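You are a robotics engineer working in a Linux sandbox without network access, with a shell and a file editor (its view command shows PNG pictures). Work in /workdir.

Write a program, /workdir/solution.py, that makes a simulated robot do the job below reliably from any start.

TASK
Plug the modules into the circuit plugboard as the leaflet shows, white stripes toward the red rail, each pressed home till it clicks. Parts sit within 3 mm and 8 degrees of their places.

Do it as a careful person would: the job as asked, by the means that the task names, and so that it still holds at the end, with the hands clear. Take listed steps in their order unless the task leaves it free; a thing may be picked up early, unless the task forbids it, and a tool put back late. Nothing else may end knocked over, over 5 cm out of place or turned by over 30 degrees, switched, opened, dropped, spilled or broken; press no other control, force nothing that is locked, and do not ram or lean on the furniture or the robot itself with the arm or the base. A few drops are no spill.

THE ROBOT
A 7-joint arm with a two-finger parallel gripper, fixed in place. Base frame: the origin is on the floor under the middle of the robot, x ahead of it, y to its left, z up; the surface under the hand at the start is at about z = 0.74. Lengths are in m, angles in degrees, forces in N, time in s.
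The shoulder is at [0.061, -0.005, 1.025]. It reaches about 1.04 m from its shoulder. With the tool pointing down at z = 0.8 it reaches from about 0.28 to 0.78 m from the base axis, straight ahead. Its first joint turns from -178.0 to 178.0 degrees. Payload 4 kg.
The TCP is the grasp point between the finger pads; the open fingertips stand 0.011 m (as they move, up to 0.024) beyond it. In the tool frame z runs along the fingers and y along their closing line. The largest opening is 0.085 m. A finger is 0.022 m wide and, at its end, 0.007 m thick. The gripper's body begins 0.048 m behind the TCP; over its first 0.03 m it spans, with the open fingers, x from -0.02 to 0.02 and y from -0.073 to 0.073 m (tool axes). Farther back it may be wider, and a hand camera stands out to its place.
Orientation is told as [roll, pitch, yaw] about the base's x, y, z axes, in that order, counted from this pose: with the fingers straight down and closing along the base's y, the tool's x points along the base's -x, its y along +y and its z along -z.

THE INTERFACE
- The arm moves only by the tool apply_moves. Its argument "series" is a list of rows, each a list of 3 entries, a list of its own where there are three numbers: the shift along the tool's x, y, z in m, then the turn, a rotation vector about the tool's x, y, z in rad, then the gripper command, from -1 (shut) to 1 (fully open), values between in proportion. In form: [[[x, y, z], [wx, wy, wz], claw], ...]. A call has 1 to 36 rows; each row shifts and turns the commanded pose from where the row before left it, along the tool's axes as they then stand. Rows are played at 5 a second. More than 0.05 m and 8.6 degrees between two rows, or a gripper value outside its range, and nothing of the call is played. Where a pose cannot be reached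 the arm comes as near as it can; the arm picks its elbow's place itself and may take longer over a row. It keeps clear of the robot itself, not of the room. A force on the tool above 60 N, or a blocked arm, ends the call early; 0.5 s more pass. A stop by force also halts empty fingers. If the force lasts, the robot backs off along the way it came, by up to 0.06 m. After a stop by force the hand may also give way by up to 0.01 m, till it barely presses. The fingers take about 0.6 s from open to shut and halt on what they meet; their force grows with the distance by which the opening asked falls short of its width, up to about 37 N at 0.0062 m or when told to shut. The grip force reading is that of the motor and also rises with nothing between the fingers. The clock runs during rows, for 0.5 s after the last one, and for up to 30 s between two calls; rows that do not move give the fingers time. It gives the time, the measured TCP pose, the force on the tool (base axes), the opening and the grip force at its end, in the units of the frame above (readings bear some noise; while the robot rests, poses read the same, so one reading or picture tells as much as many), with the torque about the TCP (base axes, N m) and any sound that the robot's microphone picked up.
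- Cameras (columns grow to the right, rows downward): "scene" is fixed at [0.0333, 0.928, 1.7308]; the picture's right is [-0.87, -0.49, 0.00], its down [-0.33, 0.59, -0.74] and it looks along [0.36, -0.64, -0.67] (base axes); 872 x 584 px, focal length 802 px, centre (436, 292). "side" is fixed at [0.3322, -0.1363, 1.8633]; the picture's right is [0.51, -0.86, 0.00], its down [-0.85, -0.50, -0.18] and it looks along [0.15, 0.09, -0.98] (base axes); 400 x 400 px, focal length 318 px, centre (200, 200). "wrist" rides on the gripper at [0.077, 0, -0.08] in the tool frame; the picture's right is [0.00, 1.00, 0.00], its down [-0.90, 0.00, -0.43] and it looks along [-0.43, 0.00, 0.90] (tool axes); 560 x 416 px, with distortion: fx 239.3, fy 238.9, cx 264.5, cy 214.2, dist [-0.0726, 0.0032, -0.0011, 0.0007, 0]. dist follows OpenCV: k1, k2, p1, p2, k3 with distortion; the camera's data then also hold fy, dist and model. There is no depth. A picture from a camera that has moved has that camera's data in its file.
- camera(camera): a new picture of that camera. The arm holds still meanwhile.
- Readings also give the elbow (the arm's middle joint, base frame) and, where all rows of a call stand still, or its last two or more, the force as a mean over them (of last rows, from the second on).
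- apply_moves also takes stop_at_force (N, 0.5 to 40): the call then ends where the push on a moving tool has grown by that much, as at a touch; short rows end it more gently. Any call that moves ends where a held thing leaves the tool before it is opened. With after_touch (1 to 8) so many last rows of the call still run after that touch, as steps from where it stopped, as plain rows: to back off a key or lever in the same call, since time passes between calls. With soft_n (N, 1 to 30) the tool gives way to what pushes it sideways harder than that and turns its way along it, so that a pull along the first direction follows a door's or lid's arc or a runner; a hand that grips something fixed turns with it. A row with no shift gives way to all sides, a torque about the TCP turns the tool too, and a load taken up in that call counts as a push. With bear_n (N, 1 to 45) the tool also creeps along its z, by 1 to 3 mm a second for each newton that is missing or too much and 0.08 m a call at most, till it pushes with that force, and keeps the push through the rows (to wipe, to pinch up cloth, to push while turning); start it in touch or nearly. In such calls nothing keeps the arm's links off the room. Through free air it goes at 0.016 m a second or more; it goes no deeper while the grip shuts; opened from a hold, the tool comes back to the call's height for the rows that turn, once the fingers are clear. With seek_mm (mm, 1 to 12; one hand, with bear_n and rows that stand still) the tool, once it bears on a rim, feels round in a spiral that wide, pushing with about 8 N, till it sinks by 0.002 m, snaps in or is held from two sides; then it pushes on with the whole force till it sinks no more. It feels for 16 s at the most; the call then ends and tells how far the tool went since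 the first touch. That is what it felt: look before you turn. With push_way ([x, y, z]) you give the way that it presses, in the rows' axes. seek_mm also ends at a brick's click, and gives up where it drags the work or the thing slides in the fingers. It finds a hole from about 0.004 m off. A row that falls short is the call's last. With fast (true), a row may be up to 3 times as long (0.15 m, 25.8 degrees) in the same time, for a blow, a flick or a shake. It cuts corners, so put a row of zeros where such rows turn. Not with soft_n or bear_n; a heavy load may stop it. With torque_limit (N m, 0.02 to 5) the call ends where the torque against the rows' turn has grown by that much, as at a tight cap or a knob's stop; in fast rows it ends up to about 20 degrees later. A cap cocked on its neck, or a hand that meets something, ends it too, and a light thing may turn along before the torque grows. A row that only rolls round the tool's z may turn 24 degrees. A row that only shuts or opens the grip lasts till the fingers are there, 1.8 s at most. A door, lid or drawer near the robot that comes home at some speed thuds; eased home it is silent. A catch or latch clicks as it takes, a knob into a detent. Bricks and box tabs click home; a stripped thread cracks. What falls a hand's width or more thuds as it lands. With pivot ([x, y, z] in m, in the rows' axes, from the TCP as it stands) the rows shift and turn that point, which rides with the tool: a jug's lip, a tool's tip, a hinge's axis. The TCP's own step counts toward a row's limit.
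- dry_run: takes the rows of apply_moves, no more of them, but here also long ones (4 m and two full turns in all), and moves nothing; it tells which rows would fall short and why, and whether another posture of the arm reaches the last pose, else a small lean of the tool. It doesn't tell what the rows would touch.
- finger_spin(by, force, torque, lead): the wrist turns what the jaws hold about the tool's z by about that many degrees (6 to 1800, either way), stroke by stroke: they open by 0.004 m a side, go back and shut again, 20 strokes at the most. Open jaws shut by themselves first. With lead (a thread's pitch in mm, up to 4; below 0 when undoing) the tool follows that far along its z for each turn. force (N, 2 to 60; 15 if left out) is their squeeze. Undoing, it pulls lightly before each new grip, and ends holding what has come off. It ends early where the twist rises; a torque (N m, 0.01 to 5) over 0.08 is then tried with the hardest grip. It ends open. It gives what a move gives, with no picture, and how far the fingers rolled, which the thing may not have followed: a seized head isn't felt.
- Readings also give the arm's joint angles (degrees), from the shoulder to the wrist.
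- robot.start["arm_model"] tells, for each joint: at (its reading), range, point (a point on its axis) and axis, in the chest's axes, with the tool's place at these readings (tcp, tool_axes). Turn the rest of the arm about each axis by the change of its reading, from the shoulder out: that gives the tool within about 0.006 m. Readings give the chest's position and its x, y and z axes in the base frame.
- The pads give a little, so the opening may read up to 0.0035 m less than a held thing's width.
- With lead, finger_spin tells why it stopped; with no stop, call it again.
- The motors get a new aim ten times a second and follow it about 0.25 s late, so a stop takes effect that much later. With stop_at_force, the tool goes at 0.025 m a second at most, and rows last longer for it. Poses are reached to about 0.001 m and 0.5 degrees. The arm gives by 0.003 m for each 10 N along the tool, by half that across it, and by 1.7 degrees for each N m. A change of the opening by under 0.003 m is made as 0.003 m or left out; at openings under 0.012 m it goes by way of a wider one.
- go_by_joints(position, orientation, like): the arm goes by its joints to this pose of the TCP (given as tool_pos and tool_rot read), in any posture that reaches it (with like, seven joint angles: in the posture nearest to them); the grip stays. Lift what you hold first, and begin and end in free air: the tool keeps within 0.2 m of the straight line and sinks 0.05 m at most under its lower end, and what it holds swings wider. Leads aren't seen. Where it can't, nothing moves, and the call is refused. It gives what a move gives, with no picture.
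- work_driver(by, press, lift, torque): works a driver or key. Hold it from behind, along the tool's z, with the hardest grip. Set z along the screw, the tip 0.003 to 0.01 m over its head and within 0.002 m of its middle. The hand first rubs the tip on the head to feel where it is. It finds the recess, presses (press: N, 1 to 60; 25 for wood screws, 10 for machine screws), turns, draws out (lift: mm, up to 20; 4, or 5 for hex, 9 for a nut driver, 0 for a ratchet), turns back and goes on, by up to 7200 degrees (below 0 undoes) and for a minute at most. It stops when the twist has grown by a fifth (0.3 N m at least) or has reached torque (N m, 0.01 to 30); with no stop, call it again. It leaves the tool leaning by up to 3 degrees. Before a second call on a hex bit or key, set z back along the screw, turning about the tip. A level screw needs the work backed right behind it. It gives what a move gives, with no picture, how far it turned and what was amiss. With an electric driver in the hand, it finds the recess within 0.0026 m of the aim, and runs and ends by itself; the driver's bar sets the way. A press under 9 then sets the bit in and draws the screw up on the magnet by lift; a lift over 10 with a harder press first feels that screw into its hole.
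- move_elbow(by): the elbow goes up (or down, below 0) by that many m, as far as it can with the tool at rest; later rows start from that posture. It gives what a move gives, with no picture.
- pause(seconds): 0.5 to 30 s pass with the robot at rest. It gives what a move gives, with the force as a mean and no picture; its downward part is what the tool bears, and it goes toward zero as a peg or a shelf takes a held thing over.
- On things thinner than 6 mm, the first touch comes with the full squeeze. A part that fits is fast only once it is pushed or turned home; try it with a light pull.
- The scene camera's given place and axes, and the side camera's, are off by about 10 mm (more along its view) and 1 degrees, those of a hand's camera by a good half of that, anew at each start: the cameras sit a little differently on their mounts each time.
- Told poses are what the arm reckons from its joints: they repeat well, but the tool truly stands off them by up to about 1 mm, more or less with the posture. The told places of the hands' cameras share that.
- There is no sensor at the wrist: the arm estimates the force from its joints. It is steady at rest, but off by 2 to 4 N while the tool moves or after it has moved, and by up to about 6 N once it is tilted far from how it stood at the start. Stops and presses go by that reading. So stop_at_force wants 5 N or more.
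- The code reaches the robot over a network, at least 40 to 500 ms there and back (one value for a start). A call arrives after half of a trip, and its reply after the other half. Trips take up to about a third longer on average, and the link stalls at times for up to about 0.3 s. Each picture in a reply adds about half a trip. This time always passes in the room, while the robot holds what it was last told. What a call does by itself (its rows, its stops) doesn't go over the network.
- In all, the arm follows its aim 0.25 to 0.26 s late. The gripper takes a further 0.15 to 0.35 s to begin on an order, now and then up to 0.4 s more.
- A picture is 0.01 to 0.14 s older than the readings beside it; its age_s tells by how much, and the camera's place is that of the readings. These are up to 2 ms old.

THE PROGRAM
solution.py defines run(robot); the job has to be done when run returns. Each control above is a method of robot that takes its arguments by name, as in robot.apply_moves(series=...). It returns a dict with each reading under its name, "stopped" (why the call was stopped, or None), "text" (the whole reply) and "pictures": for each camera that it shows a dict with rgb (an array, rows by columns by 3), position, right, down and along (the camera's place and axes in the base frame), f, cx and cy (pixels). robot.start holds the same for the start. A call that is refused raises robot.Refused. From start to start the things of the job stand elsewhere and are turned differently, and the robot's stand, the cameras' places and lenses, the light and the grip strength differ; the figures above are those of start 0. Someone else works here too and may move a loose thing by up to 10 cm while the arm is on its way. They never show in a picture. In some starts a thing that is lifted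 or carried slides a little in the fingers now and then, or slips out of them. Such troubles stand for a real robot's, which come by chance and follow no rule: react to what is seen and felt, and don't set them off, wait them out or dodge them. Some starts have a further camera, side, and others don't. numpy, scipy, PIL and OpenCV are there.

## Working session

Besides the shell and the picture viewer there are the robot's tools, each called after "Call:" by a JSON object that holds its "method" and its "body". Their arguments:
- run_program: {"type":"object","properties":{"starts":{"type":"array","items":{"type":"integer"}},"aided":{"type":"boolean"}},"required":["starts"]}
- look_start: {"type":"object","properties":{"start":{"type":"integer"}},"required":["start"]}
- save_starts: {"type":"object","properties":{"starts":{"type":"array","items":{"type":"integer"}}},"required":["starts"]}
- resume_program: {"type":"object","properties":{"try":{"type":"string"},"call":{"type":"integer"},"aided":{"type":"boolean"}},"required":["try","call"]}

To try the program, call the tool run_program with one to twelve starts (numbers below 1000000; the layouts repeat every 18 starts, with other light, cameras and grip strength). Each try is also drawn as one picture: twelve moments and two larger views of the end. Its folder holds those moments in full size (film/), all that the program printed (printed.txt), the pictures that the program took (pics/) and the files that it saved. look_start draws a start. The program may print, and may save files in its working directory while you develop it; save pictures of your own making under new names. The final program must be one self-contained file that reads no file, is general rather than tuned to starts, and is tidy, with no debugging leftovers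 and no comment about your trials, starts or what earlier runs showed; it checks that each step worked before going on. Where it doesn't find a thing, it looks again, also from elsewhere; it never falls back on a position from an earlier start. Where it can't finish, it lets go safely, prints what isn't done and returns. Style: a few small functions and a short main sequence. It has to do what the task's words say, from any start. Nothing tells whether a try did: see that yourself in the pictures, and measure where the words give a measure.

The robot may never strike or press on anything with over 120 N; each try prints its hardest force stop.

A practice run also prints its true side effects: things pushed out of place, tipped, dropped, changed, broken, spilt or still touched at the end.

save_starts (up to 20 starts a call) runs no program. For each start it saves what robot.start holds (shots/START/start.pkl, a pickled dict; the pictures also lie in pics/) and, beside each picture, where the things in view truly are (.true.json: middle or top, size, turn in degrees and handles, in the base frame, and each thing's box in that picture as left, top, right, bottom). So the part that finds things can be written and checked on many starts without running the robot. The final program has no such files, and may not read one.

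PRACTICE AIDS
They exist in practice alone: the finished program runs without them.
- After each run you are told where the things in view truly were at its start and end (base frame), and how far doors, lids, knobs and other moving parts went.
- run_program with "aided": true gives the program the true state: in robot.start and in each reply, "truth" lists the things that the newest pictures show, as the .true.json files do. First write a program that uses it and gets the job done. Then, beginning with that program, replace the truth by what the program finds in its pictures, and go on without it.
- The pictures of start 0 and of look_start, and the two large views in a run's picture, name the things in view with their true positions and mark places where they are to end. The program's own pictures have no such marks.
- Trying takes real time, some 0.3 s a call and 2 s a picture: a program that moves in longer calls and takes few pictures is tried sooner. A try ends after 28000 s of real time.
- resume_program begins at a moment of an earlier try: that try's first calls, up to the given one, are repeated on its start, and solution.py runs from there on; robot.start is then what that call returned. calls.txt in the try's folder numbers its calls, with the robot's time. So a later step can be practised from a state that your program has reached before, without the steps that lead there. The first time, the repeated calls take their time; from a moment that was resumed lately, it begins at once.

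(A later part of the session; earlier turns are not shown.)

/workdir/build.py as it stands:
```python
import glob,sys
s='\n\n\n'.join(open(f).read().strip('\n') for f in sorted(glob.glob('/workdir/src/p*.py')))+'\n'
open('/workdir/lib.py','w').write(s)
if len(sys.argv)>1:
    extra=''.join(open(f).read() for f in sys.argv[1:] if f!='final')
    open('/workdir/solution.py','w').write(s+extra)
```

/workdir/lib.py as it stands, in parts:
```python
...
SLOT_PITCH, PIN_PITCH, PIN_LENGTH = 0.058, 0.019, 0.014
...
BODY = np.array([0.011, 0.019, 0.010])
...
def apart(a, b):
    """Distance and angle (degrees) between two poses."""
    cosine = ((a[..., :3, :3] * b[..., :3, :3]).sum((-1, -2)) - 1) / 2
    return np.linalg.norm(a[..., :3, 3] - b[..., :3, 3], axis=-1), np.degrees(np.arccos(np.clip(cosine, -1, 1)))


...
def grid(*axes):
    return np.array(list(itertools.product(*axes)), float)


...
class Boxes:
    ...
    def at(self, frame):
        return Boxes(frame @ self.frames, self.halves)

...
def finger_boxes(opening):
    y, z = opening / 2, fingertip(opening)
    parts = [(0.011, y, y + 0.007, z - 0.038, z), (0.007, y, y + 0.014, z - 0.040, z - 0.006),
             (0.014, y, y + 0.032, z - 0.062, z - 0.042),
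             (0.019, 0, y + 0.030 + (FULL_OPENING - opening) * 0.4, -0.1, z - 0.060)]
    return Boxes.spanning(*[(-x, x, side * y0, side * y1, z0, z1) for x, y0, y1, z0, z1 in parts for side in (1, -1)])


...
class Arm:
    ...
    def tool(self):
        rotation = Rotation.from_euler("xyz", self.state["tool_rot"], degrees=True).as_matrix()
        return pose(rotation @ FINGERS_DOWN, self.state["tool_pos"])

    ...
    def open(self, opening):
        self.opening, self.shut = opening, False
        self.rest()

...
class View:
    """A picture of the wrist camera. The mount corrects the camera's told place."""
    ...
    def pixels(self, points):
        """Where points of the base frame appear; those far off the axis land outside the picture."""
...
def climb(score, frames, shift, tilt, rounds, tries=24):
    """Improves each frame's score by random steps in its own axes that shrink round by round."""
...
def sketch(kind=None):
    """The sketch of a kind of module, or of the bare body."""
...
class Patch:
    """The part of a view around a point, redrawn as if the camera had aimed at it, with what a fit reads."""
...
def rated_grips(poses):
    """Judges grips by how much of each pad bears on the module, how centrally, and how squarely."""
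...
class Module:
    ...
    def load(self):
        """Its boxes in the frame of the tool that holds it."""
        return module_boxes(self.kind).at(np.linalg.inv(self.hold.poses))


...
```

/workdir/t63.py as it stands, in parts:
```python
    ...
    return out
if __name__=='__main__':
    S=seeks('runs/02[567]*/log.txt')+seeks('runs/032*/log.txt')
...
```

View /workdir/v/a.png

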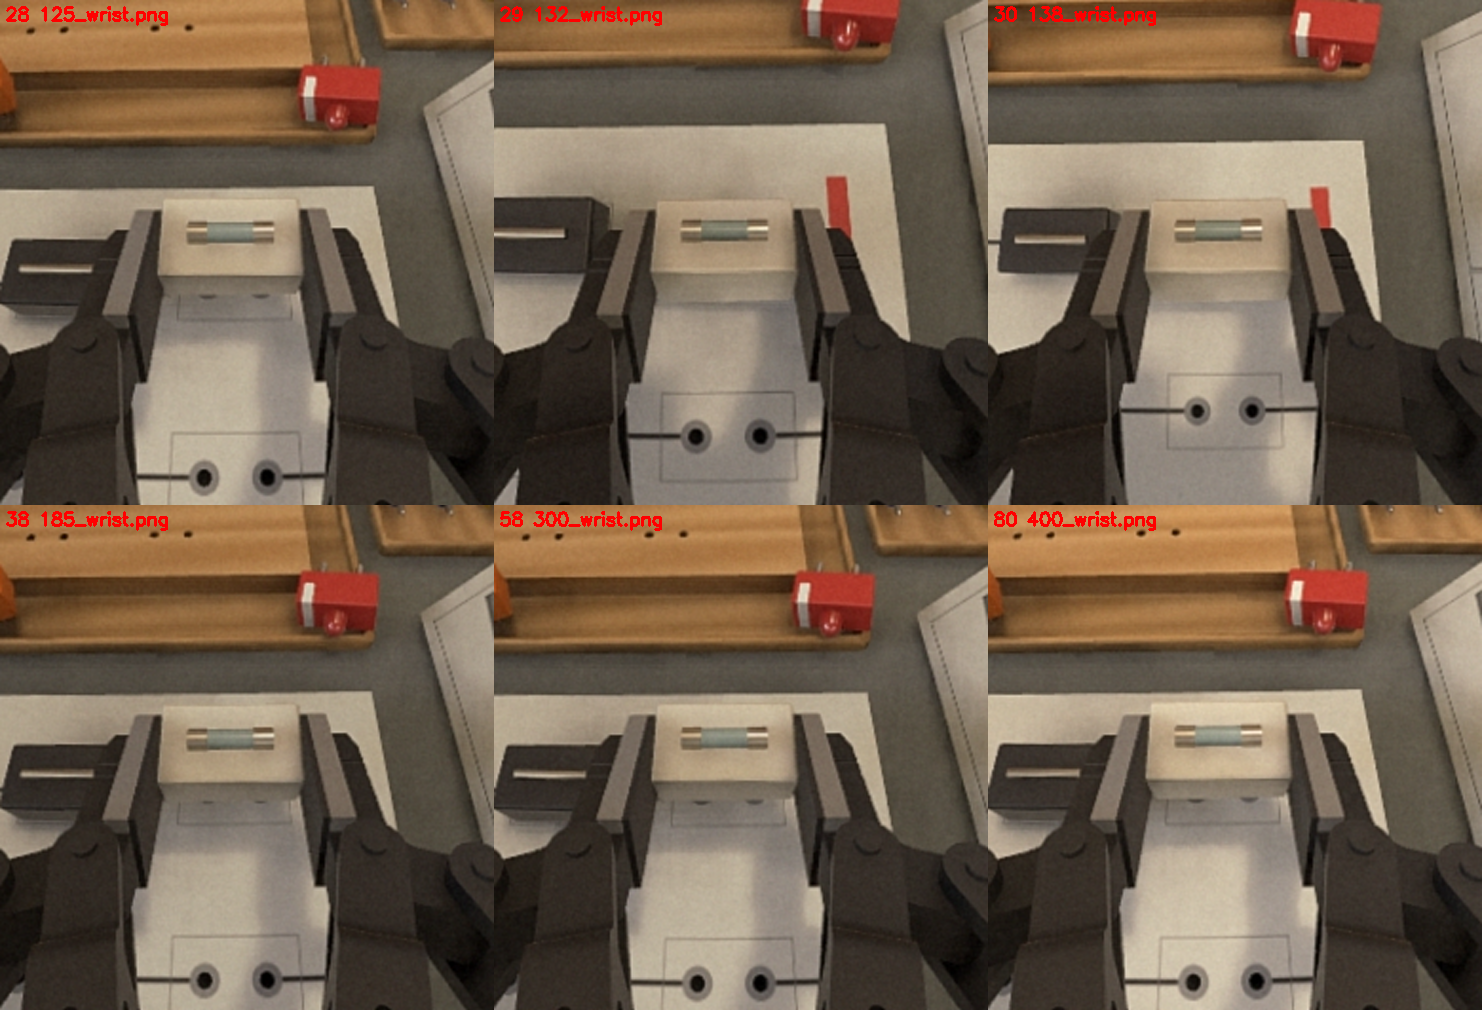

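```bash
cd /workdir && cat replay.py; cat devlog.py | head -120; for r in runs/0[3-4]*_start*; do [ -f $r/log.txt ] && python3 summ.py $r 2>/dev/null | grep -E "h\(-?[0-9]+,-?[0-9]+,([89]|[1-9][0-9])°\)" | sed "s|^|$r |" | cut -c1-210; done | head -70
```

```text
import pickle, glob, numpy as np, cv2
from PIL import Image
import lib as L
class Run:
    def __init__(s, name):
        s.dir=f'runs/{name}'; s.ev=pickle.load(open(s.dir+'/events.pkl','rb'))
        s.pics={e[2]:e for e in s.ev if e[0]=='pic'}
        s.files=sorted(glob.glob(s.dir+'/pics/*_wrist.png'),key=lambda f:int(f.split('/')[-1].split('_')[0]))
        s.files=s.files[len(s.files)-len(s.pics):]
        s.surveys=[e for e in s.ev if e[0]=='survey']
    def view(s,k,mount=None):
        e=s.pics[k]; p=dict(e[3]); p['rgb']=np.array(Image.open(s.files[k-1]).convert('RGB'))
        return L.View(p,e[4],e[5],s.surveys[0][4] if mount is None else mount)
    def solids(s):
        e=s.surveys[0]; return L.Boxes(e[6],e[7])+L.BOARD_BOXES.at(e[3])
    def truth(s,k,m_kind,place):
        T=[t for t in s.pics[k][6] if t['name']==m_kind+' module']
        return min(T,key=lambda t:np.linalg.norm(place-t['centre'])) if T else None
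def crop(v,c,r=0.045,size=200):
    p=v.pixels(np.array(c,float));d=np.linalg.norm(np.array(c)-v.eye);h=r/d*v.focal[0]*1.1;s=size/2/h
    M=np.array([[s,0,size/2-s*p[0]],[0,s,size/2-s*p[1]]])
    return np.uint8(cv2.warpAffine(v.rgb,M,(size,size),flags=cv2.INTER_CUBIC).clip(0,255))[...,::-1].copy()


# ======== development harness
import pickle, time, traceback
np.set_printoptions(suppress=True, precision=4, linewidth=200)
_LOG = open('log.txt', 'w'); _EV = []; _S = dict(n=0, pics=0, truth=[], t=0)
def _log(*a): print(*a, file=_LOG, flush=True)
_call = Arm.call
def _logged_call(self, control, **kw):
    _S['n'] += 1
    if _S['t'] - _S.setdefault('t0', self.state['time_s']) > 2600: raise RuntimeError('ABORT: too long')
    try: r = _call(self, control, **kw)
    except Exception as e:
        _log('   !!', _S['n'], control, repr(e)[:300]); raise
    if control == 'camera':
        _S['pics'] += 1; _S['truth'] = r.get('truth', [])
        p = {k: v for k, v in r['pictures']['wrist'].items() if k != 'rgb'}
        _EV.append(('pic', _S['n'], _S['pics'], p, self.tool, self.state['finger_gap'], _S['truth']))
    elif control == 'dry_run':
        if 'would fall short' in r: _log('   ', _S['n'], 'dry', str(r['would fall short'])[:100])
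    else:
        _S['t'] = r['time_s']
        o = {k: v for k, v in kw.items() if k not in ('series', 'push_way')}
        if o or r['stopped'] or r.get('heard') or self.shut or len(kw.get('series', '')) < 3:
            _log('   ', _S['n'], f"t{r['time_s']:.0f}", len(kw.get('series', '')), o, np.round(r['tool_pos'], 4), 'F', r['ft_force'], 'gap', r['finger_gap'], r['grip_force'],
                 (r['stopped'] or '')[:110], r.get('heard') or '', r.get('the tool went since the first touch', ''))
    return r
Arm.call = _logged_call
def _vs_truth(m):
    T = [t for t in _S['truth'] if t['name'] == m.kind + ' module']
    F = m.frame; top = 0.010 if m.kind.endswith('lamp') else 0.003 if m.kind == 'link' else 0.004
    c = F[:3, 3] + F[:3, 2] * (top - 0.014) / 2; tilt = np.degrees(np.arccos(np.clip(F[2, 2], -1, 1))); yaw = np.degrees(np.arctan2(F[1, 0], F[0, 0]))
    s = f'{F[:3, 3].round(4)} yaw {yaw:.0f} tilt {tilt:.0f}'
    if T:
        t = min(T, key=lambda t: np.linalg.norm(c - t['centre'])); k = 360 if striped(m.kind) else 180
        s += f" ERR {((c - t['centre']) * 1000).round(1)} {(yaw - t['yaw'] + k / 2) % k - k / 2:.0f} {tilt - t['tilt']:.0f}"
    return s
def _wrap(name, before=None, after=None):
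    f = globals()[name]
    def g(*a, **k):
        n0, p0, t0 = _S['n'], _S['pics'], time.process_time()
        pre = before(*a, **k) if before else None
        if isinstance(pre, str): _log(f'{name} call {n0}', pre)
        try: r = f(*a, **k)
        except Setback as e:
            if not hasattr(e, 'told'): _log(f'  SETBACK in {name} call {_S["n"]} pic {_S["pics"]}: {e} {_EVS[-6:]}')
            e.told = 1; pickle.dump(_EV, open('events.pkl', 'wb')); raise
        if after: _log(f'{name} calls {n0}-{_S["n"]} pics {p0 + 1}-{_S["pics"]} cpu {time.process_time() - t0:.1f}', after(r, pre, *a, **k))
        return r
    globals()[name] = g
def _lean(T): return f'L{np.degrees(np.arccos(min(1, -T[2, 2]))):.0f}'
def _note(tag, b, m, *more):
    _EV.append((tag, _S['n'], _S['pics'], m.kind, m.frame.copy(), None if m.hold is None else m.hold.poses.copy(), b.board.copy(), b.mount, b.white, *more))
_ev = evidence; _EVS = []
def evidence(p, k, f):
    e = _ev(p, k, f); _EVS.append(round(float(e))); return e
def _evs():
    s = str(_EVS[-6:]); _EVS.clear(); return s
def _after_survey(r, pre, b):
    _EVS.clear(); _EV.append(('survey', _S['n'], _S['pics'], b.board, b.mount, b.white, b.fixtures.frames, b.fixtures.halves, b.holes, [(m.kind, m.frame) for m in b.loose]))
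    return f'board {b.board[:3, 3]} {np.degrees(np.arctan2(b.board[1, 0], b.board[0, 0])):.1f} mount {b.mount[:3, 3]} boxes {len(b.fixtures.frames)} holes {len(b.holes) // 2} modules {len(b.loose)}/{len(b.todo)}'
def _after_hand(r, pre, b, m):
    _note('hand', b, m, pre[0]); d = np.linalg.inv(pre[0]) @ np.eye(4); e = np.linalg.inv(m.hold.poses)
    return f'slid {((e[:3, 3] - d[:3, 3]) * 1000).round(1)} {apart(d, e)[1]:.1f} board moved {((b.board[:3, 3] - pre[1][:3, 3]) * 1000).round(1)} {_vs_truth(m)}'
_wrap('survey', None, _after_survey)
_wrap('measure', None, lambda r, pre, b, m: (_note('measure', b, m), f'{m.kind} {_vs_truth(m)} ev {_evs()} off slot {((m.place - b.slot(b.todo[0])[:3, 3]) * 1000).round(1)}')[1])
_wrap('measure_in_hand', lambda b, m: (m.hold.poses.copy(), b.board.copy()), _after_hand)
_wrap('take', lambda b, m, g: (_note('take', b, m, g.poses), f'w{g.widths:.3f} flaw {g.flaws:.1f} {_lean(m.frame @ g.poses)} at {(m.frame @ g.poses)[:3, 3]}')[1], lambda *a: 'ev ' + _evs())
_wrap('put', lambda b, m, g: f'goal {g[:3, 3]} tilt {np.degrees(np.arccos(min(1, g[2, 2]))):.0f} {_lean(g @ m.hold.poses)} tool {(g @ m.hold.poses)[:3, 3]}')
_wrap('plug_in', lambda b, m: f'======== step {CIRCUIT.index(b.todo[0]) + 1} {m.kind} t={_S["t"]:.0f}')
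_wrap('lower', None, lambda r, *a: f'height {r * 1000:.1f}')
_wrap('press_home', lambda b, m: 'PRESS')
_wrap('drag_out', lambda b, m, p: 'DRAG')
_wrap('free_hand', lambda b: 'FREE HAND')
_run = run
def run(robot):
    try: _run(robot)
    except Exception:
        _log(traceback.format_exc()); print(traceback.format_exc()[-400:])
    _log('end', _S['n'], 'calls', _S['pics'], 'pics', _S['t'], 's, cpu', round(time.process_time()))
    pickle.dump(_EV, open('events.pkl', 'wb'))
runs/032_start14142 5.link c149 t225: m71 T38L17 >trayL50 h(-0,1,8°) NOSNAP h m96 T22 >slot h snap m94
runs/032_start16180 2.fuse c71 t114: m91 T38L27 >table122L38 m90 T38L30 >slotL60 h(1,4,18°) NOSNAP h h NOSNAP h m71 T38L50 >slotL40 h NOSNAP h m56(z4.8) PRESS+snap m51
runs/032_start203 12.orange c442 t750: m95 T38L20 >table90 m83 T38L40 >slotL50 h(2,7,11°) NOSNAP h h snap m80
runs/032_start27182 3.red c97 t167: m104 T38f7.6 >table90 m104 T38L41 >slotL50 h(-1,2,8°) snap m116
runs/035_start540016 2.fuse c71 t115: m102 T38L18 >table122L28 m88 T38L30 >slotL60 h(2,2,15°) NOSNAP h h NOSNAP h h NOSNAP h m78 T38L31(ev38) >slotL60 h NOSNAP h m74(z4.9) PRESS+snap m38
runs/042_start720008 11.link c549 t1017: m109 T38L40 >slotL50 h(2,3,1°) NOSNAP h(-1,-2,7°) h h(-1,3,8°) h m102 T22 >slot h NOSNAP h m91(z4.5) PRESS+snap m91
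runs/042_start720010 3.red c97 t145: m95 T38 >table122 m95 T38L39 >slotL50 h(-2,4,9°) snap m85
runs/042_start720017 2.fuse c71 t128: m79 T40f6.1L17 >table90 m90 T38L29 >slotL60 h(4,0,16°) NOSNAP h h NOSNAP h m67 T38(ev11) >table90 m89 T38L29 >slotL60 h(5,-2,16°) NOSNAP h(-5,6,0°) h NOSNAP h m37 T38 >tabl
```

```bash
cd /workdir && wc -l src/*.py && grep -n "class Patch" src/*.py && sed -n '/^class Patch/,$p' src/p5*.py | head -150
```

```text
  163 src/p1_base.py
  230 src/p2_arm.py
  167 src/p3_cam.py
  209 src/p4_scene.py
  264 src/p5_fit.py
  164 src/p6_plan.py
  218 src/p7_look.py
  262 src/p8_act.py
 1677 total
src/p5_fit.py:95:class Patch:
class Patch:
    """The part of a view around a point, redrawn as if the camera had aimed at it, with what a fit reads."""

    def __init__(self, view, target, kind, white, obstacles, in_hand=False):
        self.eye, self.distance = view.eye, np.linalg.norm(target - view.eye)
        along = unit(target - view.eye)
        right = unit(np.cross(view.frame[:3, 1], along))
        self.axes = np.column_stack([right, np.cross(along, right), along])
        ticks = (np.arange(PATCH_SIZE) - PATCH_SIZE / 2) * PATCH_CELL
        plane = target + ticks[None, :, None] * self.axes[:, 0] + ticks[:, None, None] * self.axes[:, 1]
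        shade = sample(tones(view, white), view.pixels(plane))
        fronts = plane[::4, ::4] + (view.eye - plane[::4, ::4]) * 0.012 / self.distance
        free = np.float32(~obstacles.pierced(view.eye, fronts.reshape(-1, 3))).reshape(fronts.shape[:2])
        unhidden = np.ones(view.rgb.shape[:2], np.float32) if in_hand else view.unhidden()
        self.seen = (sample(unhidden, view.pixels(plane)) > 0.99) * cv2.resize(free, shade.shape[:2])
        dx, dy = [cv2.Sobel(shade * np.float32([2, 2, 1]), -1, *order, scale=1 / 8) for order in ((1, 0), (0, 1))]
        energy = cv2.GaussianBlur((dx * dx + dy * dy).sum(2), (0, 0), 3) + 0.012 ** 2
        grain = np.dstack([(dy * dy - dx * dx).sum(2), -2 * (dx * dy).sum(2)]) / energy[..., None]
        colour = local_black(shade) if kind == "link" else COLOURS[kind]
        body, stripe = likeness(shade, colour), likeness(shade, STRIPE_COLOUR)
        foreign = 1 - likeness(shade, colour, shadow=0.7)
        self.maps = np.dstack([grain / 2, 0.65 * body - 0.35 * foreign, stripe - body]) * self.seen[..., None]
        self.maps, self.blurred = np.float32(self.maps), {}

    def project(self, frames, points):
        local = (points @ np.float32(np.swapaxes(frames[:, :3, :3], 1, 2) @ self.axes)
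                 + np.float32((frames[:, None, :3, 3] - self.eye) @ self.axes))
        return (local[..., 0] + 1j * local[..., 1]) * (np.float32(self.distance / PATCH_CELL) / local[..., 2])

    def read(self, places, blur):
        if blur not in self.blurred:
            gain = np.float32([max(1, blur / 0.0009)] * 2 + [1, 1])
            self.blurred[blur] = cv2.GaussianBlur(self.maps, (0, 0), blur / PATCH_CELL) * gain
        return sample(self.blurred[blur], np.stack([places.real, places.imag], -1) + PATCH_SIZE / 2)

    def score(self, frames, drawing, blur, common=0.0):
        """How well the picture shows the sketch at each pose: about the mm of line that are confirmed.

        The more common the body's colour is in its surroundings, the less it counts.
        """
        lines, faces = drawing.lines, drawing.faces
        eyes = np.float32(np.einsum("nij,ni->nj", frames[:, :3, :3], self.eye - frames[:, :3, 3]))[:, None]
        way = 1 / (eyes - lines[:, :3] + 1e-12)
        middle, reach = -lines[:, :3] * way, np.float32(BODY - ROUNDING - 1e-4) * abs(way)
        enter, leave = middle - reach, middle + reach
        enter = np.maximum(np.maximum(enter[..., 0], enter[..., 1]), enter[..., 2])
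        leave = np.minimum(np.minimum(leave[..., 0], leave[..., 1]), leave[..., 2])
        places = self.project(frames, lines[:, :3])
        steps = self.project(frames, lines[:, :3] + lines[:, 3:6]) - places
        length = abs(steps) + 1e-6
        heading = steps / length
        values = self.read(places + 1j * heading * lines[:, 6] / PATCH_CELL, blur)
        heading *= heading
        along = values[..., 0] * heading.real + values[..., 1] * heading.imag - 0.15 * (lines[:, 6] != 0)
        total = (along * length * ((enter > leave) | (leave < 0))).sum(1) * PATCH_CELL * 1000
        areas = np.maximum(eyes[:, 0] @ faces[:, 3:].T - (faces[:, :3] * faces[:, 3:]).sum(1), 0) / self.distance
        values = self.read(self.project(frames, faces[:, :3]), blur)
        return total + (np.where(drawing.white, values[..., 3], values[..., 2] - common) * areas).sum(1) * 1.2e5


@functools.cache
def all_attitudes():
    """Rotations that cover the ways a bare body can lie, its alike turns taken as one."""
    count = np.arange(110) + 0.5
    slope, bearing = np.arccos(count / len(count)), count * np.pi * (3 - 5 ** 0.5)
    angles = [(b, s, spin) for b, s in zip(bearing, slope) for spin in np.radians(range(0, 90, 15))]
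    return Rotation.from_euler("ZXZ", angles).as_matrix() @ turn([np.pi / 2, 0, 0])


def distinct(frames, scores, count, turns):
    """The best poses that differ from each other by more than one of the turns, and their scores."""
    order, kept = np.argsort(-scores), []
    while len(order) and len(kept) < count:
        kept.append(order[0])
        distance, angle = apart(frames[order, None], frames[order[0]] @ turns)
        order = order[((distance > 0.003) | (angle > 14)).all(1)]
    return frames[kept], scores[kept]


def levelled(frames):
    """The frames, each tilted about its upper face till that lies level."""
    axes = frames[np.arange(len(frames)), :3, abs(frames[:, 2, :3]).argmax(1)]
    axes = axes * np.sign(axes[:, 2:])
    return pose(turn(np.cross(axes, UP)) @ frames[:, :3, :3], frames[:, :3, 3] + (axes - UP) * BODY[2])


def pose_scorer(patches, solids, drawing, blur, common):
    """Scores poses by the patches; it favours those that lie level, and shuns those that sink into a solid."""
    probes = grid((-1, 0, 1), (-1, 1), (-1, 0, 1)) * BODY

    def score(frames):
        depths = solids.depths(carry(frames, probes).reshape(-1, 3)).max(0, initial=0).reshape(len(frames), -1)
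        sunk = np.maximum(depths - 0.0015, 0).sum(1)
        level = np.exp((abs(frames[:, 2, :3]).max(1) - 1) / 0.0004)
        return sum(patch.score(frames, drawing, blur, common) - 1.5e3 * sunk + 6 * level for patch in patches)
    return score


def fit_body(patches, target, solids, common):
    """A few poses near the target at which the patches show a bare body."""
    coarse, middling, fine = [pose_scorer(patches, solids, sketch(), blur, common) for blur in (0.002, 0.0014, 0.0008)]
    ticks = (-0.012, -0.006, 0, 0.006, 0.012)
    frames = pose(all_attitudes()[:, None], target + grid(ticks, ticks, (-0.008, 0, 0.008))[1::2]).reshape(-1, 4, 4)
    scores = np.concatenate([coarse(part) for part in np.array_split(frames, 24)])
    frames, _ = distinct(*climb(middling, frames[np.argsort(-scores)[:160]], 0.003, 0.15, 7, 12), 24, ALIKE_TURNS)
    return distinct(*climb(fine, frames, 0.0015, 0.08, 8, 16), 5, ALIKE_TURNS)[0]


def fit_module(patches, kind, target, solids):
    """Poses of a module near the target that the patches bear out, the best first, and their scores.

    Shadows share a link's colour, so a link is sought with less weight on colour.
    """
    solids, commons = solids.near(target, 0.05), (0.3, 0.5) if kind == "link" else (0.0,)
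    fine, finest = [pose_scorer(patches, solids, sketch(kind), blur, commons[0]) for blur in (0.0006, 0.0004)]
    frames = np.concatenate([fit_body(patches, target, solids, common) for common in commons])
    frames = (frames[:, None] @ ALIKE_TURNS).reshape(-1, 4, 4)
    frames, _ = distinct(*climb(fine, frames, 0.001, 0.07, 7, 12), 5, same_turns(kind))
    frames = np.concatenate([frames, levelled(frames[:2])])
    return distinct(*climb(finest, frames, 0.0006, 0.04, 14, 32), 5, same_turns(kind))


def evidence(patches, kind, frame):
    """How surely a module lies at a pose: it has to fit, and fit worse when shifted, as a mere strip would not."""
    ways = unit(frame[:3, :3].T[abs(frame[2, :3]) < 0.8] * (0.008, 0.008, 0)) * 0.008
    shifts = np.concatenate([ways, -ways])[:, None] + grid(*[(-0.0007, 0, 0.0007)] * 3)
    frames = shifted(frame, np.concatenate([[np.zeros(3)], *shifts]))
    scores = sum(patch.score(frames, sketch(kind), 0.0006) for patch in patches) / max(len(patches), 1)
    return min(scores[0] / 2, scores[0] - scores[1:].max()) if patches else 0


# ---------------------------------------------------------------- spotting modules

def blob_places(charts, cells):
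    """Places, two cm or so apart, at which the charts show a blob of a module's size; the clearest first."""
    blobs = np.array([cv2.GaussianBlur(cv2.medianBlur(chart, 5), (0, 0), 1.2) - cv2.GaussianBlur(chart, (0, 0), 5)
                      for chart in charts])
    merits = blobs + 0.15 * (blobs == ndimage.maximum_filter(blobs, (5, 11, 11)))
    left, places = cells[blobs > 0.04][np.argsort(-merits[blobs > 0.04])], []
    while len(left) and len(places) < 300:
        places.append(left[0])
        left = left[np.linalg.norm((left - left[0])[:, :2], axis=1) > 0.018]
    return places


def spot_modules(views, white, board):
    """For each kind, the places where the views show its colour. On the white board, the fuse shows by its shades."""
    heights = np.reshape([0.012, 0.022, 0.031], (3, 1, 1))
    cells = np.stack(np.broadcast_arrays(MAP_X[::2], MAP_Y[::2, None], heights), -1)
    beyond = (abs((cells - board[:3, 3]) @ board[:3, :2]) - BOARD[:2] / 2).max(-1)
```

```bash
cd /workdir && python3 build.py && nproc && free -g | head -2 && ls -d runs/0[3-4]*/events.pkl | wc -l && grep -n "COLOURS" -B1 -A8 src/p1_base.py | head -40; grep -n "def likeness" -A14 src/p5_fit.py; grep -n "def local_black" -A10 src/p5_fit.py; grep -n "def climb" -A22 src/*.py | cut -d- -f3-; grep -n "def rated_grips" -A25 src/p6_plan.py
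```

```text
2
               total        used        free      shared  buff/cache   available
Mem:               3           0           3           0           0           3
28
29:def likeness(shade, colour, shadow=0.0):
30-    """From 0 to 1: how well each pixel's tones match a colour that may lie in so deep a shadow."""
31-    red, blue, along, across, darkest, lightest = colour
32-    x, y = unit(np.float32([red, blue]) if np.hypot(red, blue) > 0.1 else np.float32([1, -1]))
33-    red, blue, light = shade[..., 0] - red, shade[..., 1] - blue, shade[..., 2]
34-    off = (((red * x + blue * y) / along) ** 2 + ((blue * x - red * y) / across) ** 2
35-           + ((light - np.clip(light, darkest - shadow, lightest)) / 0.12) ** 2)
36-    return 1 / (1 + (off / 4) ** 2)
37-
38-
39-def local_black(shade):
40-    """A link's colour in a patch, where it may shine or lie in a shadow: that of the darkest grey area of its size."""
41-    middle, hue = shade[36:-36, 36:-36], COLOURS["link"][:5]
42-    greys = np.where((likeness(middle, (*hue, 0)) > 0.5) & (middle[..., 2] > -3), middle[..., 2], 0)
43-    return *hue, np.clip(np.sort(greys, None)[round(0.0006 / PATCH_CELL ** 2)], -1.3, -0.8)
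39:def local_black(shade):
40-    """A link's colour in a patch, where it may shine or lie in a shadow: that of the darkest grey area of its size."""
41-    middle, hue = shade[36:-36, 36:-36], COLOURS["link"][:5]
42-    greys = np.where((likeness(middle, (*hue, 0)) > 0.5) & (middle[..., 2] > -3), middle[..., 2], 0)
43-    return *hue, np.clip(np.sort(greys, None)[round(0.0006 / PATCH_CELL ** 2)], -1.3, -0.8)
44-
45-
46-@dataclass
47-class Sketch:
48-    """What a module shows, as samples of lines (point, step, sideways offset) and of faces (point, area vector)."""
49-    lines: np.ndarray
src/p4_scene.py:57:def climb(score, frames, shift, tilt, rounds, tries=24):
    """Improves each frame's score by random steps in its own axes that shrink round by round."""
    random, scores = np.random.default_rng(0), score(frames)
    for size in np.geomspace(1, 0.15, rounds):
        steps = random.normal(size=(2, len(frames), tries, 3)) * size
        steps *= random.random(steps.shape) < 0.6
        trials = frames[:, None] @ pose(turn(steps[0] * tilt), steps[1] * shift)
        values = score(trials.reshape(-1, 4, 4)).reshape(len(frames), tries)
        best = trials[np.arange(len(frames)), values.argmax(1)]
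        frames = np.where((values.max(1) > scores)[:, None, None], best, frames)
        scores = np.maximum(scores, values.max(1))
    return frames, scores


def find_pattern(chart, pattern, yaws):
    """Where on the table a chart best shows a pattern, and how well. pattern(blur) gives its points and weights."""
    def match(blur):
        soft, (points, weights) = cv2.GaussianBlur(chart, (0, 0), blur / MAP_CELL), pattern(blur)
        return lambda frames: (sample(soft, map_pixels(carry(frames, points))) * weights).mean(-1)

    coarse, places = match(0.008), grid(MAP_X[::6], MAP_Y[::6], [TABLE_Z])
    starts = [places[coarse(pose(turn(UP * yaw), places)).argmax()] for yaw in yaws]
    frames = pose(turn(np.outer(yaws, UP)), starts)
27:def rated_grips(poses):
28-    """Judges grips by how much of each pad bears on the module, how centrally, and how squarely."""
29-    closing, ticks = poses[:, :3, 1], grid(*[np.linspace(-0.9, 0.9, 10)] * 2)
30-    by_ends = np.int32(abs(closing[:, 1]) > abs(closing[:, 0]))
31-    normal, across = np.eye(3)[by_ends, None], np.eye(3)[1 - by_ends, None]
32-    widths, flaws = np.round(2 * abs(closing) @ BODY / 0.002) * 0.002, 0
33-    face = (ticks[:, :1] * across + ticks[:, 1:] * UP) * BODY
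34-    for side in (-1, 1):
35-        x, _, z = carry(np.linalg.inv(poses), face + side * normal * BODY).T
36-        padded = (ramp(abs(x), 0.012, 0.010) * ramp(z - fingertip(widths), 0.001, -0.001)).T + 1e-6
37-        area = padded.mean(1) * 4 * BODY[2] * (across[:, 0] @ BODY)
38-        off_centre = np.linalg.norm((face * padded[..., None]).sum(1), axis=1) / padded.sum(1)
39-        flaws = np.maximum(flaws, (0.00018 / area) ** 2 + (off_centre / 0.009) ** 2)
40-    skew = np.degrees(np.arccos(np.minimum(abs(closing).max(1), 1)))
41-    return Grips(poses, widths, flaws + np.where(skew > 0.1, FIRM_HOLD + skew / 4, 0))
42-
43-
44-@functools.cache
45-def square_grips():
46-    """Grips across the sides or the ends, from all round, at several depths and offsets (mm)."""
47-    options = grid((0, 1), (-1, 1), np.radians(range(0, 360, 10)), (-7.5, -6, -4, -2, 0, 2, 4, 7), (-8, -3, 0, 3, 8))
48-    axis, side, angle, depth, offset = options.T[..., None]
49-    closing, across = side * np.eye(3)[np.int32(axis[:, 0])], np.eye(3)[1 - np.int32(axis[:, 0])]
50-    fingers = np.sin(angle) * across - np.cos(angle) * UP
51-    broad, tips = np.cross(closing, fingers), fingertip(2 * abs(closing) @ BODY)[:, None]
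52-    places = (depth / 1000 - tips) * fingers + offset / 1000 * broad
```

```bash
cd /workdir && ls runs/*/events.pkl | cut -d/ -f2 | tr '\n' ' '; sed -n 1,28p src/p5_fit.py; cat > t66.py <<'E'
# dataset of first in-hand looks after each take
import glob,pickle,numpy as np,lib as L,replay,os
D=[]
for f in sorted(glob.glob('runs/*/events.pkl')):
    name=f.split('/')[1]
    if int(name[:3])<26 or not os.path.isdir(f'runs/{name}/pics'): continue
    try: R=replay.Run(name)
    except Exception as e: print(name,e); continue
    if len(R.files)<len(R.pics): print(name,'pics missing'); continue
    fresh=False
    for e in R.ev:
        if e[0]=='take': fresh=True
        if e[0]=='hand':
            D.append(dict(run=name,call=e[1],pic=e[2],kind=e[3],frame=e[4],hold=e[5],mount=e[7],white=e[8],pre=e[9],fresh=fresh,file=R.files[e[2]-1],p=R.pics[e[2]]))
            fresh=False
pickle.dump(D,open('cache/hand.pkl','wb'))
import collections
print(len(D),collections.Counter(d['kind'] for d in D if d['fresh']))
E
python3 t66.py
```

```text
018_start26 018_start32 018_start36 018_start40 018_start41 018_start42 018_start46 018_start47 018_start48 018_start49 018_start51 018_start52 019_start51 020_start51 021_start37 021_start38 021_start39 021_start43 021_start44 021_start45 021_start50 021_start53 021_start54 021_start56 021_start61 021_start64 022_start64 023_start64 024_start64 025_start108 025_start109 025_start110 025_start111 025_start112 025_start113 025_start114 025_start115 025_start118 025_start119 025_start120 025_start122 026_start126 026_start127 026_start128 026_start133 026_start134 026_start135 026_start136 026_start139 026_start140 026_start141 026_start142 026_start143 027_start1001 027_start10010 027_start11011 027_start12012 027_start2002 027_start3003 027_start4004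 027_start5005 027_start6006 027_start7007 027_start8008 027_start9009 032_start14142 032_start16180 032_start203 032_start210 032_start22360 032_start27182 032_start301 032_start31415 032_start57721 032_start69314 032_start73205 032_start86602 035_start122 035_start540012 035_start540014 035_start540015 035_start540016 042_start720003 042_start720008 042_start720009 042_start720010 042_start720011 042_start720012 042_start720013 042_start720014 042_start720015 042_start720016 042_start720017 

# ---------------------------------------------------------------- measuring a module

# A body's redness and blueness, their spreads along and across the hue, and its range of brightness.
COLOURS = {
    "link": (0.05, 0.02, 0.15, 0.05, -4.0, -1.1), "fuse": (0.01, 0.0, 0.05, 0.025, -0.08, 1.0),
    "beige resistor": (0.145, -0.235, 0.055, 0.02, -0.35, 0.3), "blue resistor": (-0.29, 0.45, 0.15, 0.1, -1.2, 0.3),
    "diode": (0.3, 0.42, 0.14, 0.08, -1.3, 0.3), "red lamp": (0.85, -0.08, 0.2, 0.08, -1.0, 0.3),
    "yellow lamp": (0.17, -0.82, 0.2, 0.05, -0.7, 0.4), "green lamp": (-0.5, -0.41, 0.18, 0.09, -1.3, 0.3),
    "orange lamp": (0.56, -0.56, 0.13, 0.05, -0.6, 0.4),
}
STRIPE_COLOUR = (0.02, -0.02, 0.12, 0.08, -0.4, 1.0)
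STRIPE_SPAN, ROUNDING = (0.0108, 0.0162), 0.0002
TOP_PARTS = {"link": (0.012, 0.0013), "fuse": (0.011, 0.0028), "resistor": (0.008, 0.0031), "diode": (0.0055, 0.002)}
PATCH_CELL, PATCH_SIZE = 0.0005, 192
ALIKE_TURNS = pose(Rotation.from_euler("YZ", grid((0, 90, 180, 270), (0, 180)), degrees=True).as_matrix())


def striped(kind):
    return kind == "diode" or kind.endswith("lamp")


def same_turns(kind):
    """The turns that leave a module as it was."""
    return ALIKE_TURNS[:1 if striped(kind) else 2]


351 Counter({'link': 53, 'beige resistor': 40, 'diode': 36, 'blue resistor': 34, 'green lamp': 23, 'fuse': 21, 'orange lamp': 18, 'yellow lamp': 17, 'red lamp': 16})
```

```bash
cd /workdir && cat > t67.py <<'E'
import pickle,sys,numpy as np,lib as L
from PIL import Image
from lib import *
np.set_printoptions(suppress=True,precision=1,linewidth=220)
D=pickle.load(open('cache/hand.pkl','rb'))
def prep(d):
    e=d['p']; p=dict(e[3]); p['rgb']=np.array(Image.open(d['file']).convert('RGB'))
    view=View(p,e[4],e[5],d['mount']); hold=rated_grips(d['pre'][None])[0]
    return view,hold
def fit(d,view,hold,common,k=6,start=None):
    expected=view.tool@np.linalg.inv(hold.poses)
    if start is not None: expected=expected@start
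    hand=finger_boxes(hold.widths+0.001).at(view.tool)
    patch=Patch(view,expected[:3,3],d['kind'],d['white'],hand,in_hand=True)
    closing=abs(hold.poses[:3,1]).round()
    def scorer(blur):
        def score(frames):
            distance,angle=apart(frames,expected)
            return patch.score(frames,sketch(d['kind']),blur,common)-k*np.log1p((distance/0.002)**2+(angle/5)**2)
        return score
    frames=np.repeat(expected[None],6,0)
    frames,_=climb(scorer(0.001),frames,0.005*(1-closing),0.2*closing,8)
    frames=np.concatenate([expected[None],frames])
    frames,scores=climb(scorer(0.0005),frames,0.0012*(1-closing),0.05*closing,10)
    f=frames[scores.argmax()]; rel=np.linalg.inv(view.tool@np.linalg.inv(hold.poses))@f
    ang=np.degrees(Rotation.from_matrix(rel[:3,:3]).as_rotvec())@closing
    tip=(rel@[0,0,-BODY[2]-PIN_LENGTH,1])[:3]-[0,0,-BODY[2]-PIN_LENGTH]
    return (tip[:2].sum()*1000,tip[2]*1000,ang,scores.max(),scores.max()-scores[0])
if __name__=='__main__':
  for d in D:
    if d['fresh'] and d['kind'].startswith(sys.argv[1]):
        view,hold=prep(d)
        lean=np.degrees(np.arccos(min(1,-view.tool[2,2])))
        print(f"{d['run']:16s} {d['pic']:3d} w{hold.widths*1000:.0f} L{lean:2.0f}",' | '.join('%5.1f %5.1f %5.1f° %3.0f %3.0f'%fit(d,view,hold,c) for c in (0,0.2,0.35,0.5)))
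E
python3 t67.py fuse
```

```text
035_start122      25 w22 L 0   0.3   0.1   1.2° 127   0 |   0.3   0.1   1.3° 109   0 |   0.3   0.1   1.2°  95   0 |   0.5   0.1   1.4°  81   0
035_start540012   25 w22 L 0  -2.4  -0.2  -1.6° 121   0 |  -2.6  -0.1  -1.8° 101   0 |  -2.2   0.2  -1.6°  87   0 |  -2.5  -0.1  -1.7°  72   0
035_start540014   28 w22 L 0   2.5  -1.7   1.9° 139   0 |   2.5  -1.7   1.9° 120   0 |   2.5  -1.7   1.9° 105   0 |   2.5  -1.7   1.9°  91   0
035_start540015   25 w22 L 0   0.2   0.0   1.7° 142   0 |   0.2   0.0   1.7° 123   0 |   0.3   0.0   1.9° 109   0 |   0.3   0.0   1.9°  94   0
035_start540016   28 w38 L60  -9.0   1.3  14.8° 180  37 |  -9.0   1.2  14.7° 161  40 |  -9.0   1.4  15.0° 148  43 |  -9.0   1.6  15.0° 134  46
035_start540016   37 w38 L60   0.8  -2.2   0.6° 163   0 |   0.8  -2.1   0.4° 141   0 |   0.8  -2.1   0.5° 125   0 |   0.8  -1.8   0.7° 109   0
042_start720003   25 w22 L 0  -1.3   0.3  -1.1°  81   0 |  -1.3   0.3  -1.1°  62   0 |  -1.3   0.3  -1.1°  47   0 |  -1.0   0.4  -0.8°  33   0
042_start720008   25 w22 L 0   0.3  -0.6  -0.7° 123   0 |   0.3  -0.6  -0.7° 103   0 |   0.3  -0.6  -0.7°  89   0 |   0.2  -0.5  -0.9°  74   0
042_start720009   25 w22 L10  -0.7  -0.8   0.9° 128   1 |  -0.6  -0.7   0.9° 108   1 |  -0.6  -0.7   0.9°  93   1 |  -0.5  -0.7   0.9°  79   1
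042_start720010   25 w22 L10  -1.5   0.7   0.7° 118   1 |  -1.5   0.7   0.7° 100   0 |  -1.3   0.8   0.8°  86   0 |  -1.2   1.0   0.7°  73   0
042_start720011   25 w22 L 0   0.4  -0.6   0.4°  99   0 |   0.2  -0.5  -0.1°  80   0 |   0.2  -0.5  -0.1°  66   0 |   0.2  -0.5  -0.1°  51   0
042_start720012   25 w22 L 0  -0.6  -1.6  -1.9° 101   0 |  -0.7  -1.6  -2.0°  82   0 |  -0.6  -1.6  -1.9°  67   0 |  -0.7  -1.6  -2.0°  53   0
042_start720013   28 w38 L60   0.4  -0.4  -1.3° 170   1 |   0.4  -0.4  -1.3° 147   1 |   0.4  -0.5  -1.3° 130   0 |   0.4  -0.5  -1.3° 114   0
042_start720014   25 w22 L 0  -0.6  -0.1   0.3° 106   0 |  -0.5   0.0   0.3°  87   0 |  -0.5   0.0   0.3°  72   0 |  -0.5   0.0   0.3°  57   0
042_start720015   25 w22 L 0  -1.4  -2.5   1.8° 139   0 |  -1.4  -2.5   1.8° 120   0 |  -1.4  -2.5   1.8° 105   0 |  -1.0  -2.3   2.1°  90   0
042_start720016   28 w38 L60  -0.9   1.6   2.1° 160   0 |  -1.0   1.5   2.2° 139   0 |  -0.9   1.6   2.0° 123   0 |  -0.9   1.6   2.1° 107   0
042_start720017   28 w38 L60  -8.6   3.8  15.8° 174  30 |  -8.5   3.9  15.7° 155  34 |  -8.6   3.6  15.7° 142  37 |  -8.5   3.8  15.7° 128  40
042_start720017   38 w38 L60  -7.3   6.1  15.5° 158  18 |  -7.4   6.0  15.6° 141  23 |  -7.4   5.9  15.5° 127  26 |  -7.3   6.0  15.5° 114  30
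042_start720017   48 w38 L60   9.4   0.9 -16.0° 194  49 |   9.4   0.9 -16.0° 175  52 |   9.4   1.2 -16.2° 161  54 |   9.3   1.0 -15.8° 147  57
042_start720017   58 w38 L60   8.1   3.8 -15.7° 165  39 |   8.1   3.7 -15.7° 146  43 |   7.7   4.9 -15.8° 133  46 |   8.0   4.3 -15.7° 119  49
042_start720017   80 w38 L60   0.2  -1.4  -0.1° 150   0 |   0.3  -1.2  -0.2° 128   0 |   0.3  -1.4  -0.3° 112   0 |   8.4   5.0 -15.9° 130  35
```

```bash
cd /workdir && sed -n 46,94p src/p5_fit.py; cat > t68.py <<'E'
from t67 import *
import cv2
def draw(im,view,F,col,off,s):
    C=grid((-1,1),(-1,1),(-1,1))*BODY
    P=(view.pixels(C@F[:3,:3].T+F[:3,3])-off+0.5)*s-0.5
    for i in range(8):
        for j in range(i):
            if (C[i]!=C[j]).sum()==1: cv2.line(im,tuple(np.int32(P[i]*16)),tuple(np.int32(P[j]*16)),col,1,cv2.LINE_AA,4)
ims=[]
for d in D:
    if (d['run'],d['pic']) in [('035_start540016',28),('042_start720017',28),('042_start720013',28)]:
        view,hold=prep(d); off=np.array([210,232]); s=5
        row=[]
        for F,col in ((None,0),(view.tool@np.linalg.inv(hold.poses),(0,255,0)),(d['frame'],(0,0,255))):
            im=cv2.resize(np.uint8(view.rgb[232:232+90,210:210+100,::-1]),None,fx=s,fy=s,interpolation=cv2.INTER_CUBIC)
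            if F is not None: draw(im,view,F,col,off,s)
            row.append(im)
        ims.append(np.hstack(row))
cv2.imwrite('v/a.png',np.vstack(ims))
E
python3 t68.py
```

```text
@dataclass
class Sketch:
    """What a module shows, as samples of lines (point, step, sideways offset) and of faces (point, area vector)."""
    lines: np.ndarray
    faces: np.ndarray
    white: np.ndarray


def line_samples(a, b, radius=0.0):
    """Samples of an edge, or of both outlines of a rod."""
    count = max(1, round(np.linalg.norm(np.subtract(b, a)) / (0.003 if radius else 0.0055)))
    step = np.subtract(b, a) / count
    return [[*(a + step * (k + 0.5)), *step, offset] for k in range(count) for offset in {-radius, radius}]


def detail_lines(kind):
    """The pins, the part on top and the borders of the stripe."""
    rods = [((0, y, -0.011), (0, y, -0.022), 0.0018) for y in (-PIN_PITCH / 2, PIN_PITCH / 2)]
    if kind.endswith("lamp"):
        rods.append(((0, 0, 0.011), (0, 0, 0.017), 0.0045))
    else:
        half, radius = TOP_PARTS[kind.split()[-1]]
        rods.append(((0, -half, 0.0115), (0, half, 0.0115), radius))
    if kind.endswith("resistor"):
        rods += [((-0.002, y, 0.014), (0.002, y, 0.014), 0.0009) for y in (-0.0039, 0, 0.0039)]
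        rods += [((0, side * 0.009, 0.0115), (0, side * 0.014, 0.0115), 0.0007) for side in (-1, 1)]
    if striped(kind):
        for y in STRIPE_SPAN:
            bends = [(-BODY[0], y, -0.002), (-BODY[0], y, BODY[2]), (BODY[0], y, BODY[2]), (BODY[0], y, -0.002)]
            rods += [(a, b, 0.0) for a, b in zip(bends, bends[1:])]
    return [row for rod in rods for row in line_samples(*rod)]


@functools.cache
def sketch(kind=None):
    """The sketch of a kind of module, or of the bare body."""
    corners = grid(*[(-1, 1)] * 3) * (BODY - ROUNDING)
    lines = [row for a, b in itertools.combinations(corners, 2) if (a != b).sum() == 1 for row in line_samples(a, b)]
    counts, faces = np.array([3, 7, 3] if kind else [2, 4, 2]), []
    for axis, side in itertools.product(range(3), (-1, 1)):
        ticks = [[side] if k == axis else (np.arange(n) + 0.5) * 2 / n - 1 for k, n in enumerate(counts)]
        area = np.prod(np.delete(2 * BODY / counts, axis))
        faces += [[*point, *(np.eye(3)[axis] * side * area)] for point in grid(*ticks) * BODY]
    faces = np.array(faces)
    white = bool(kind and striped(kind)) & (faces[:, 1] > 0.01) & (faces[:, 2] > -0.002) & (faces[:, 4] == 0)
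    faces[white, 1] = (faces[white, 1] + 2 * np.mean(STRIPE_SPAN)) / 3
    return Sketch(np.float32(lines + (detail_lines(kind) if kind else [])), np.float32(faces), white)
```

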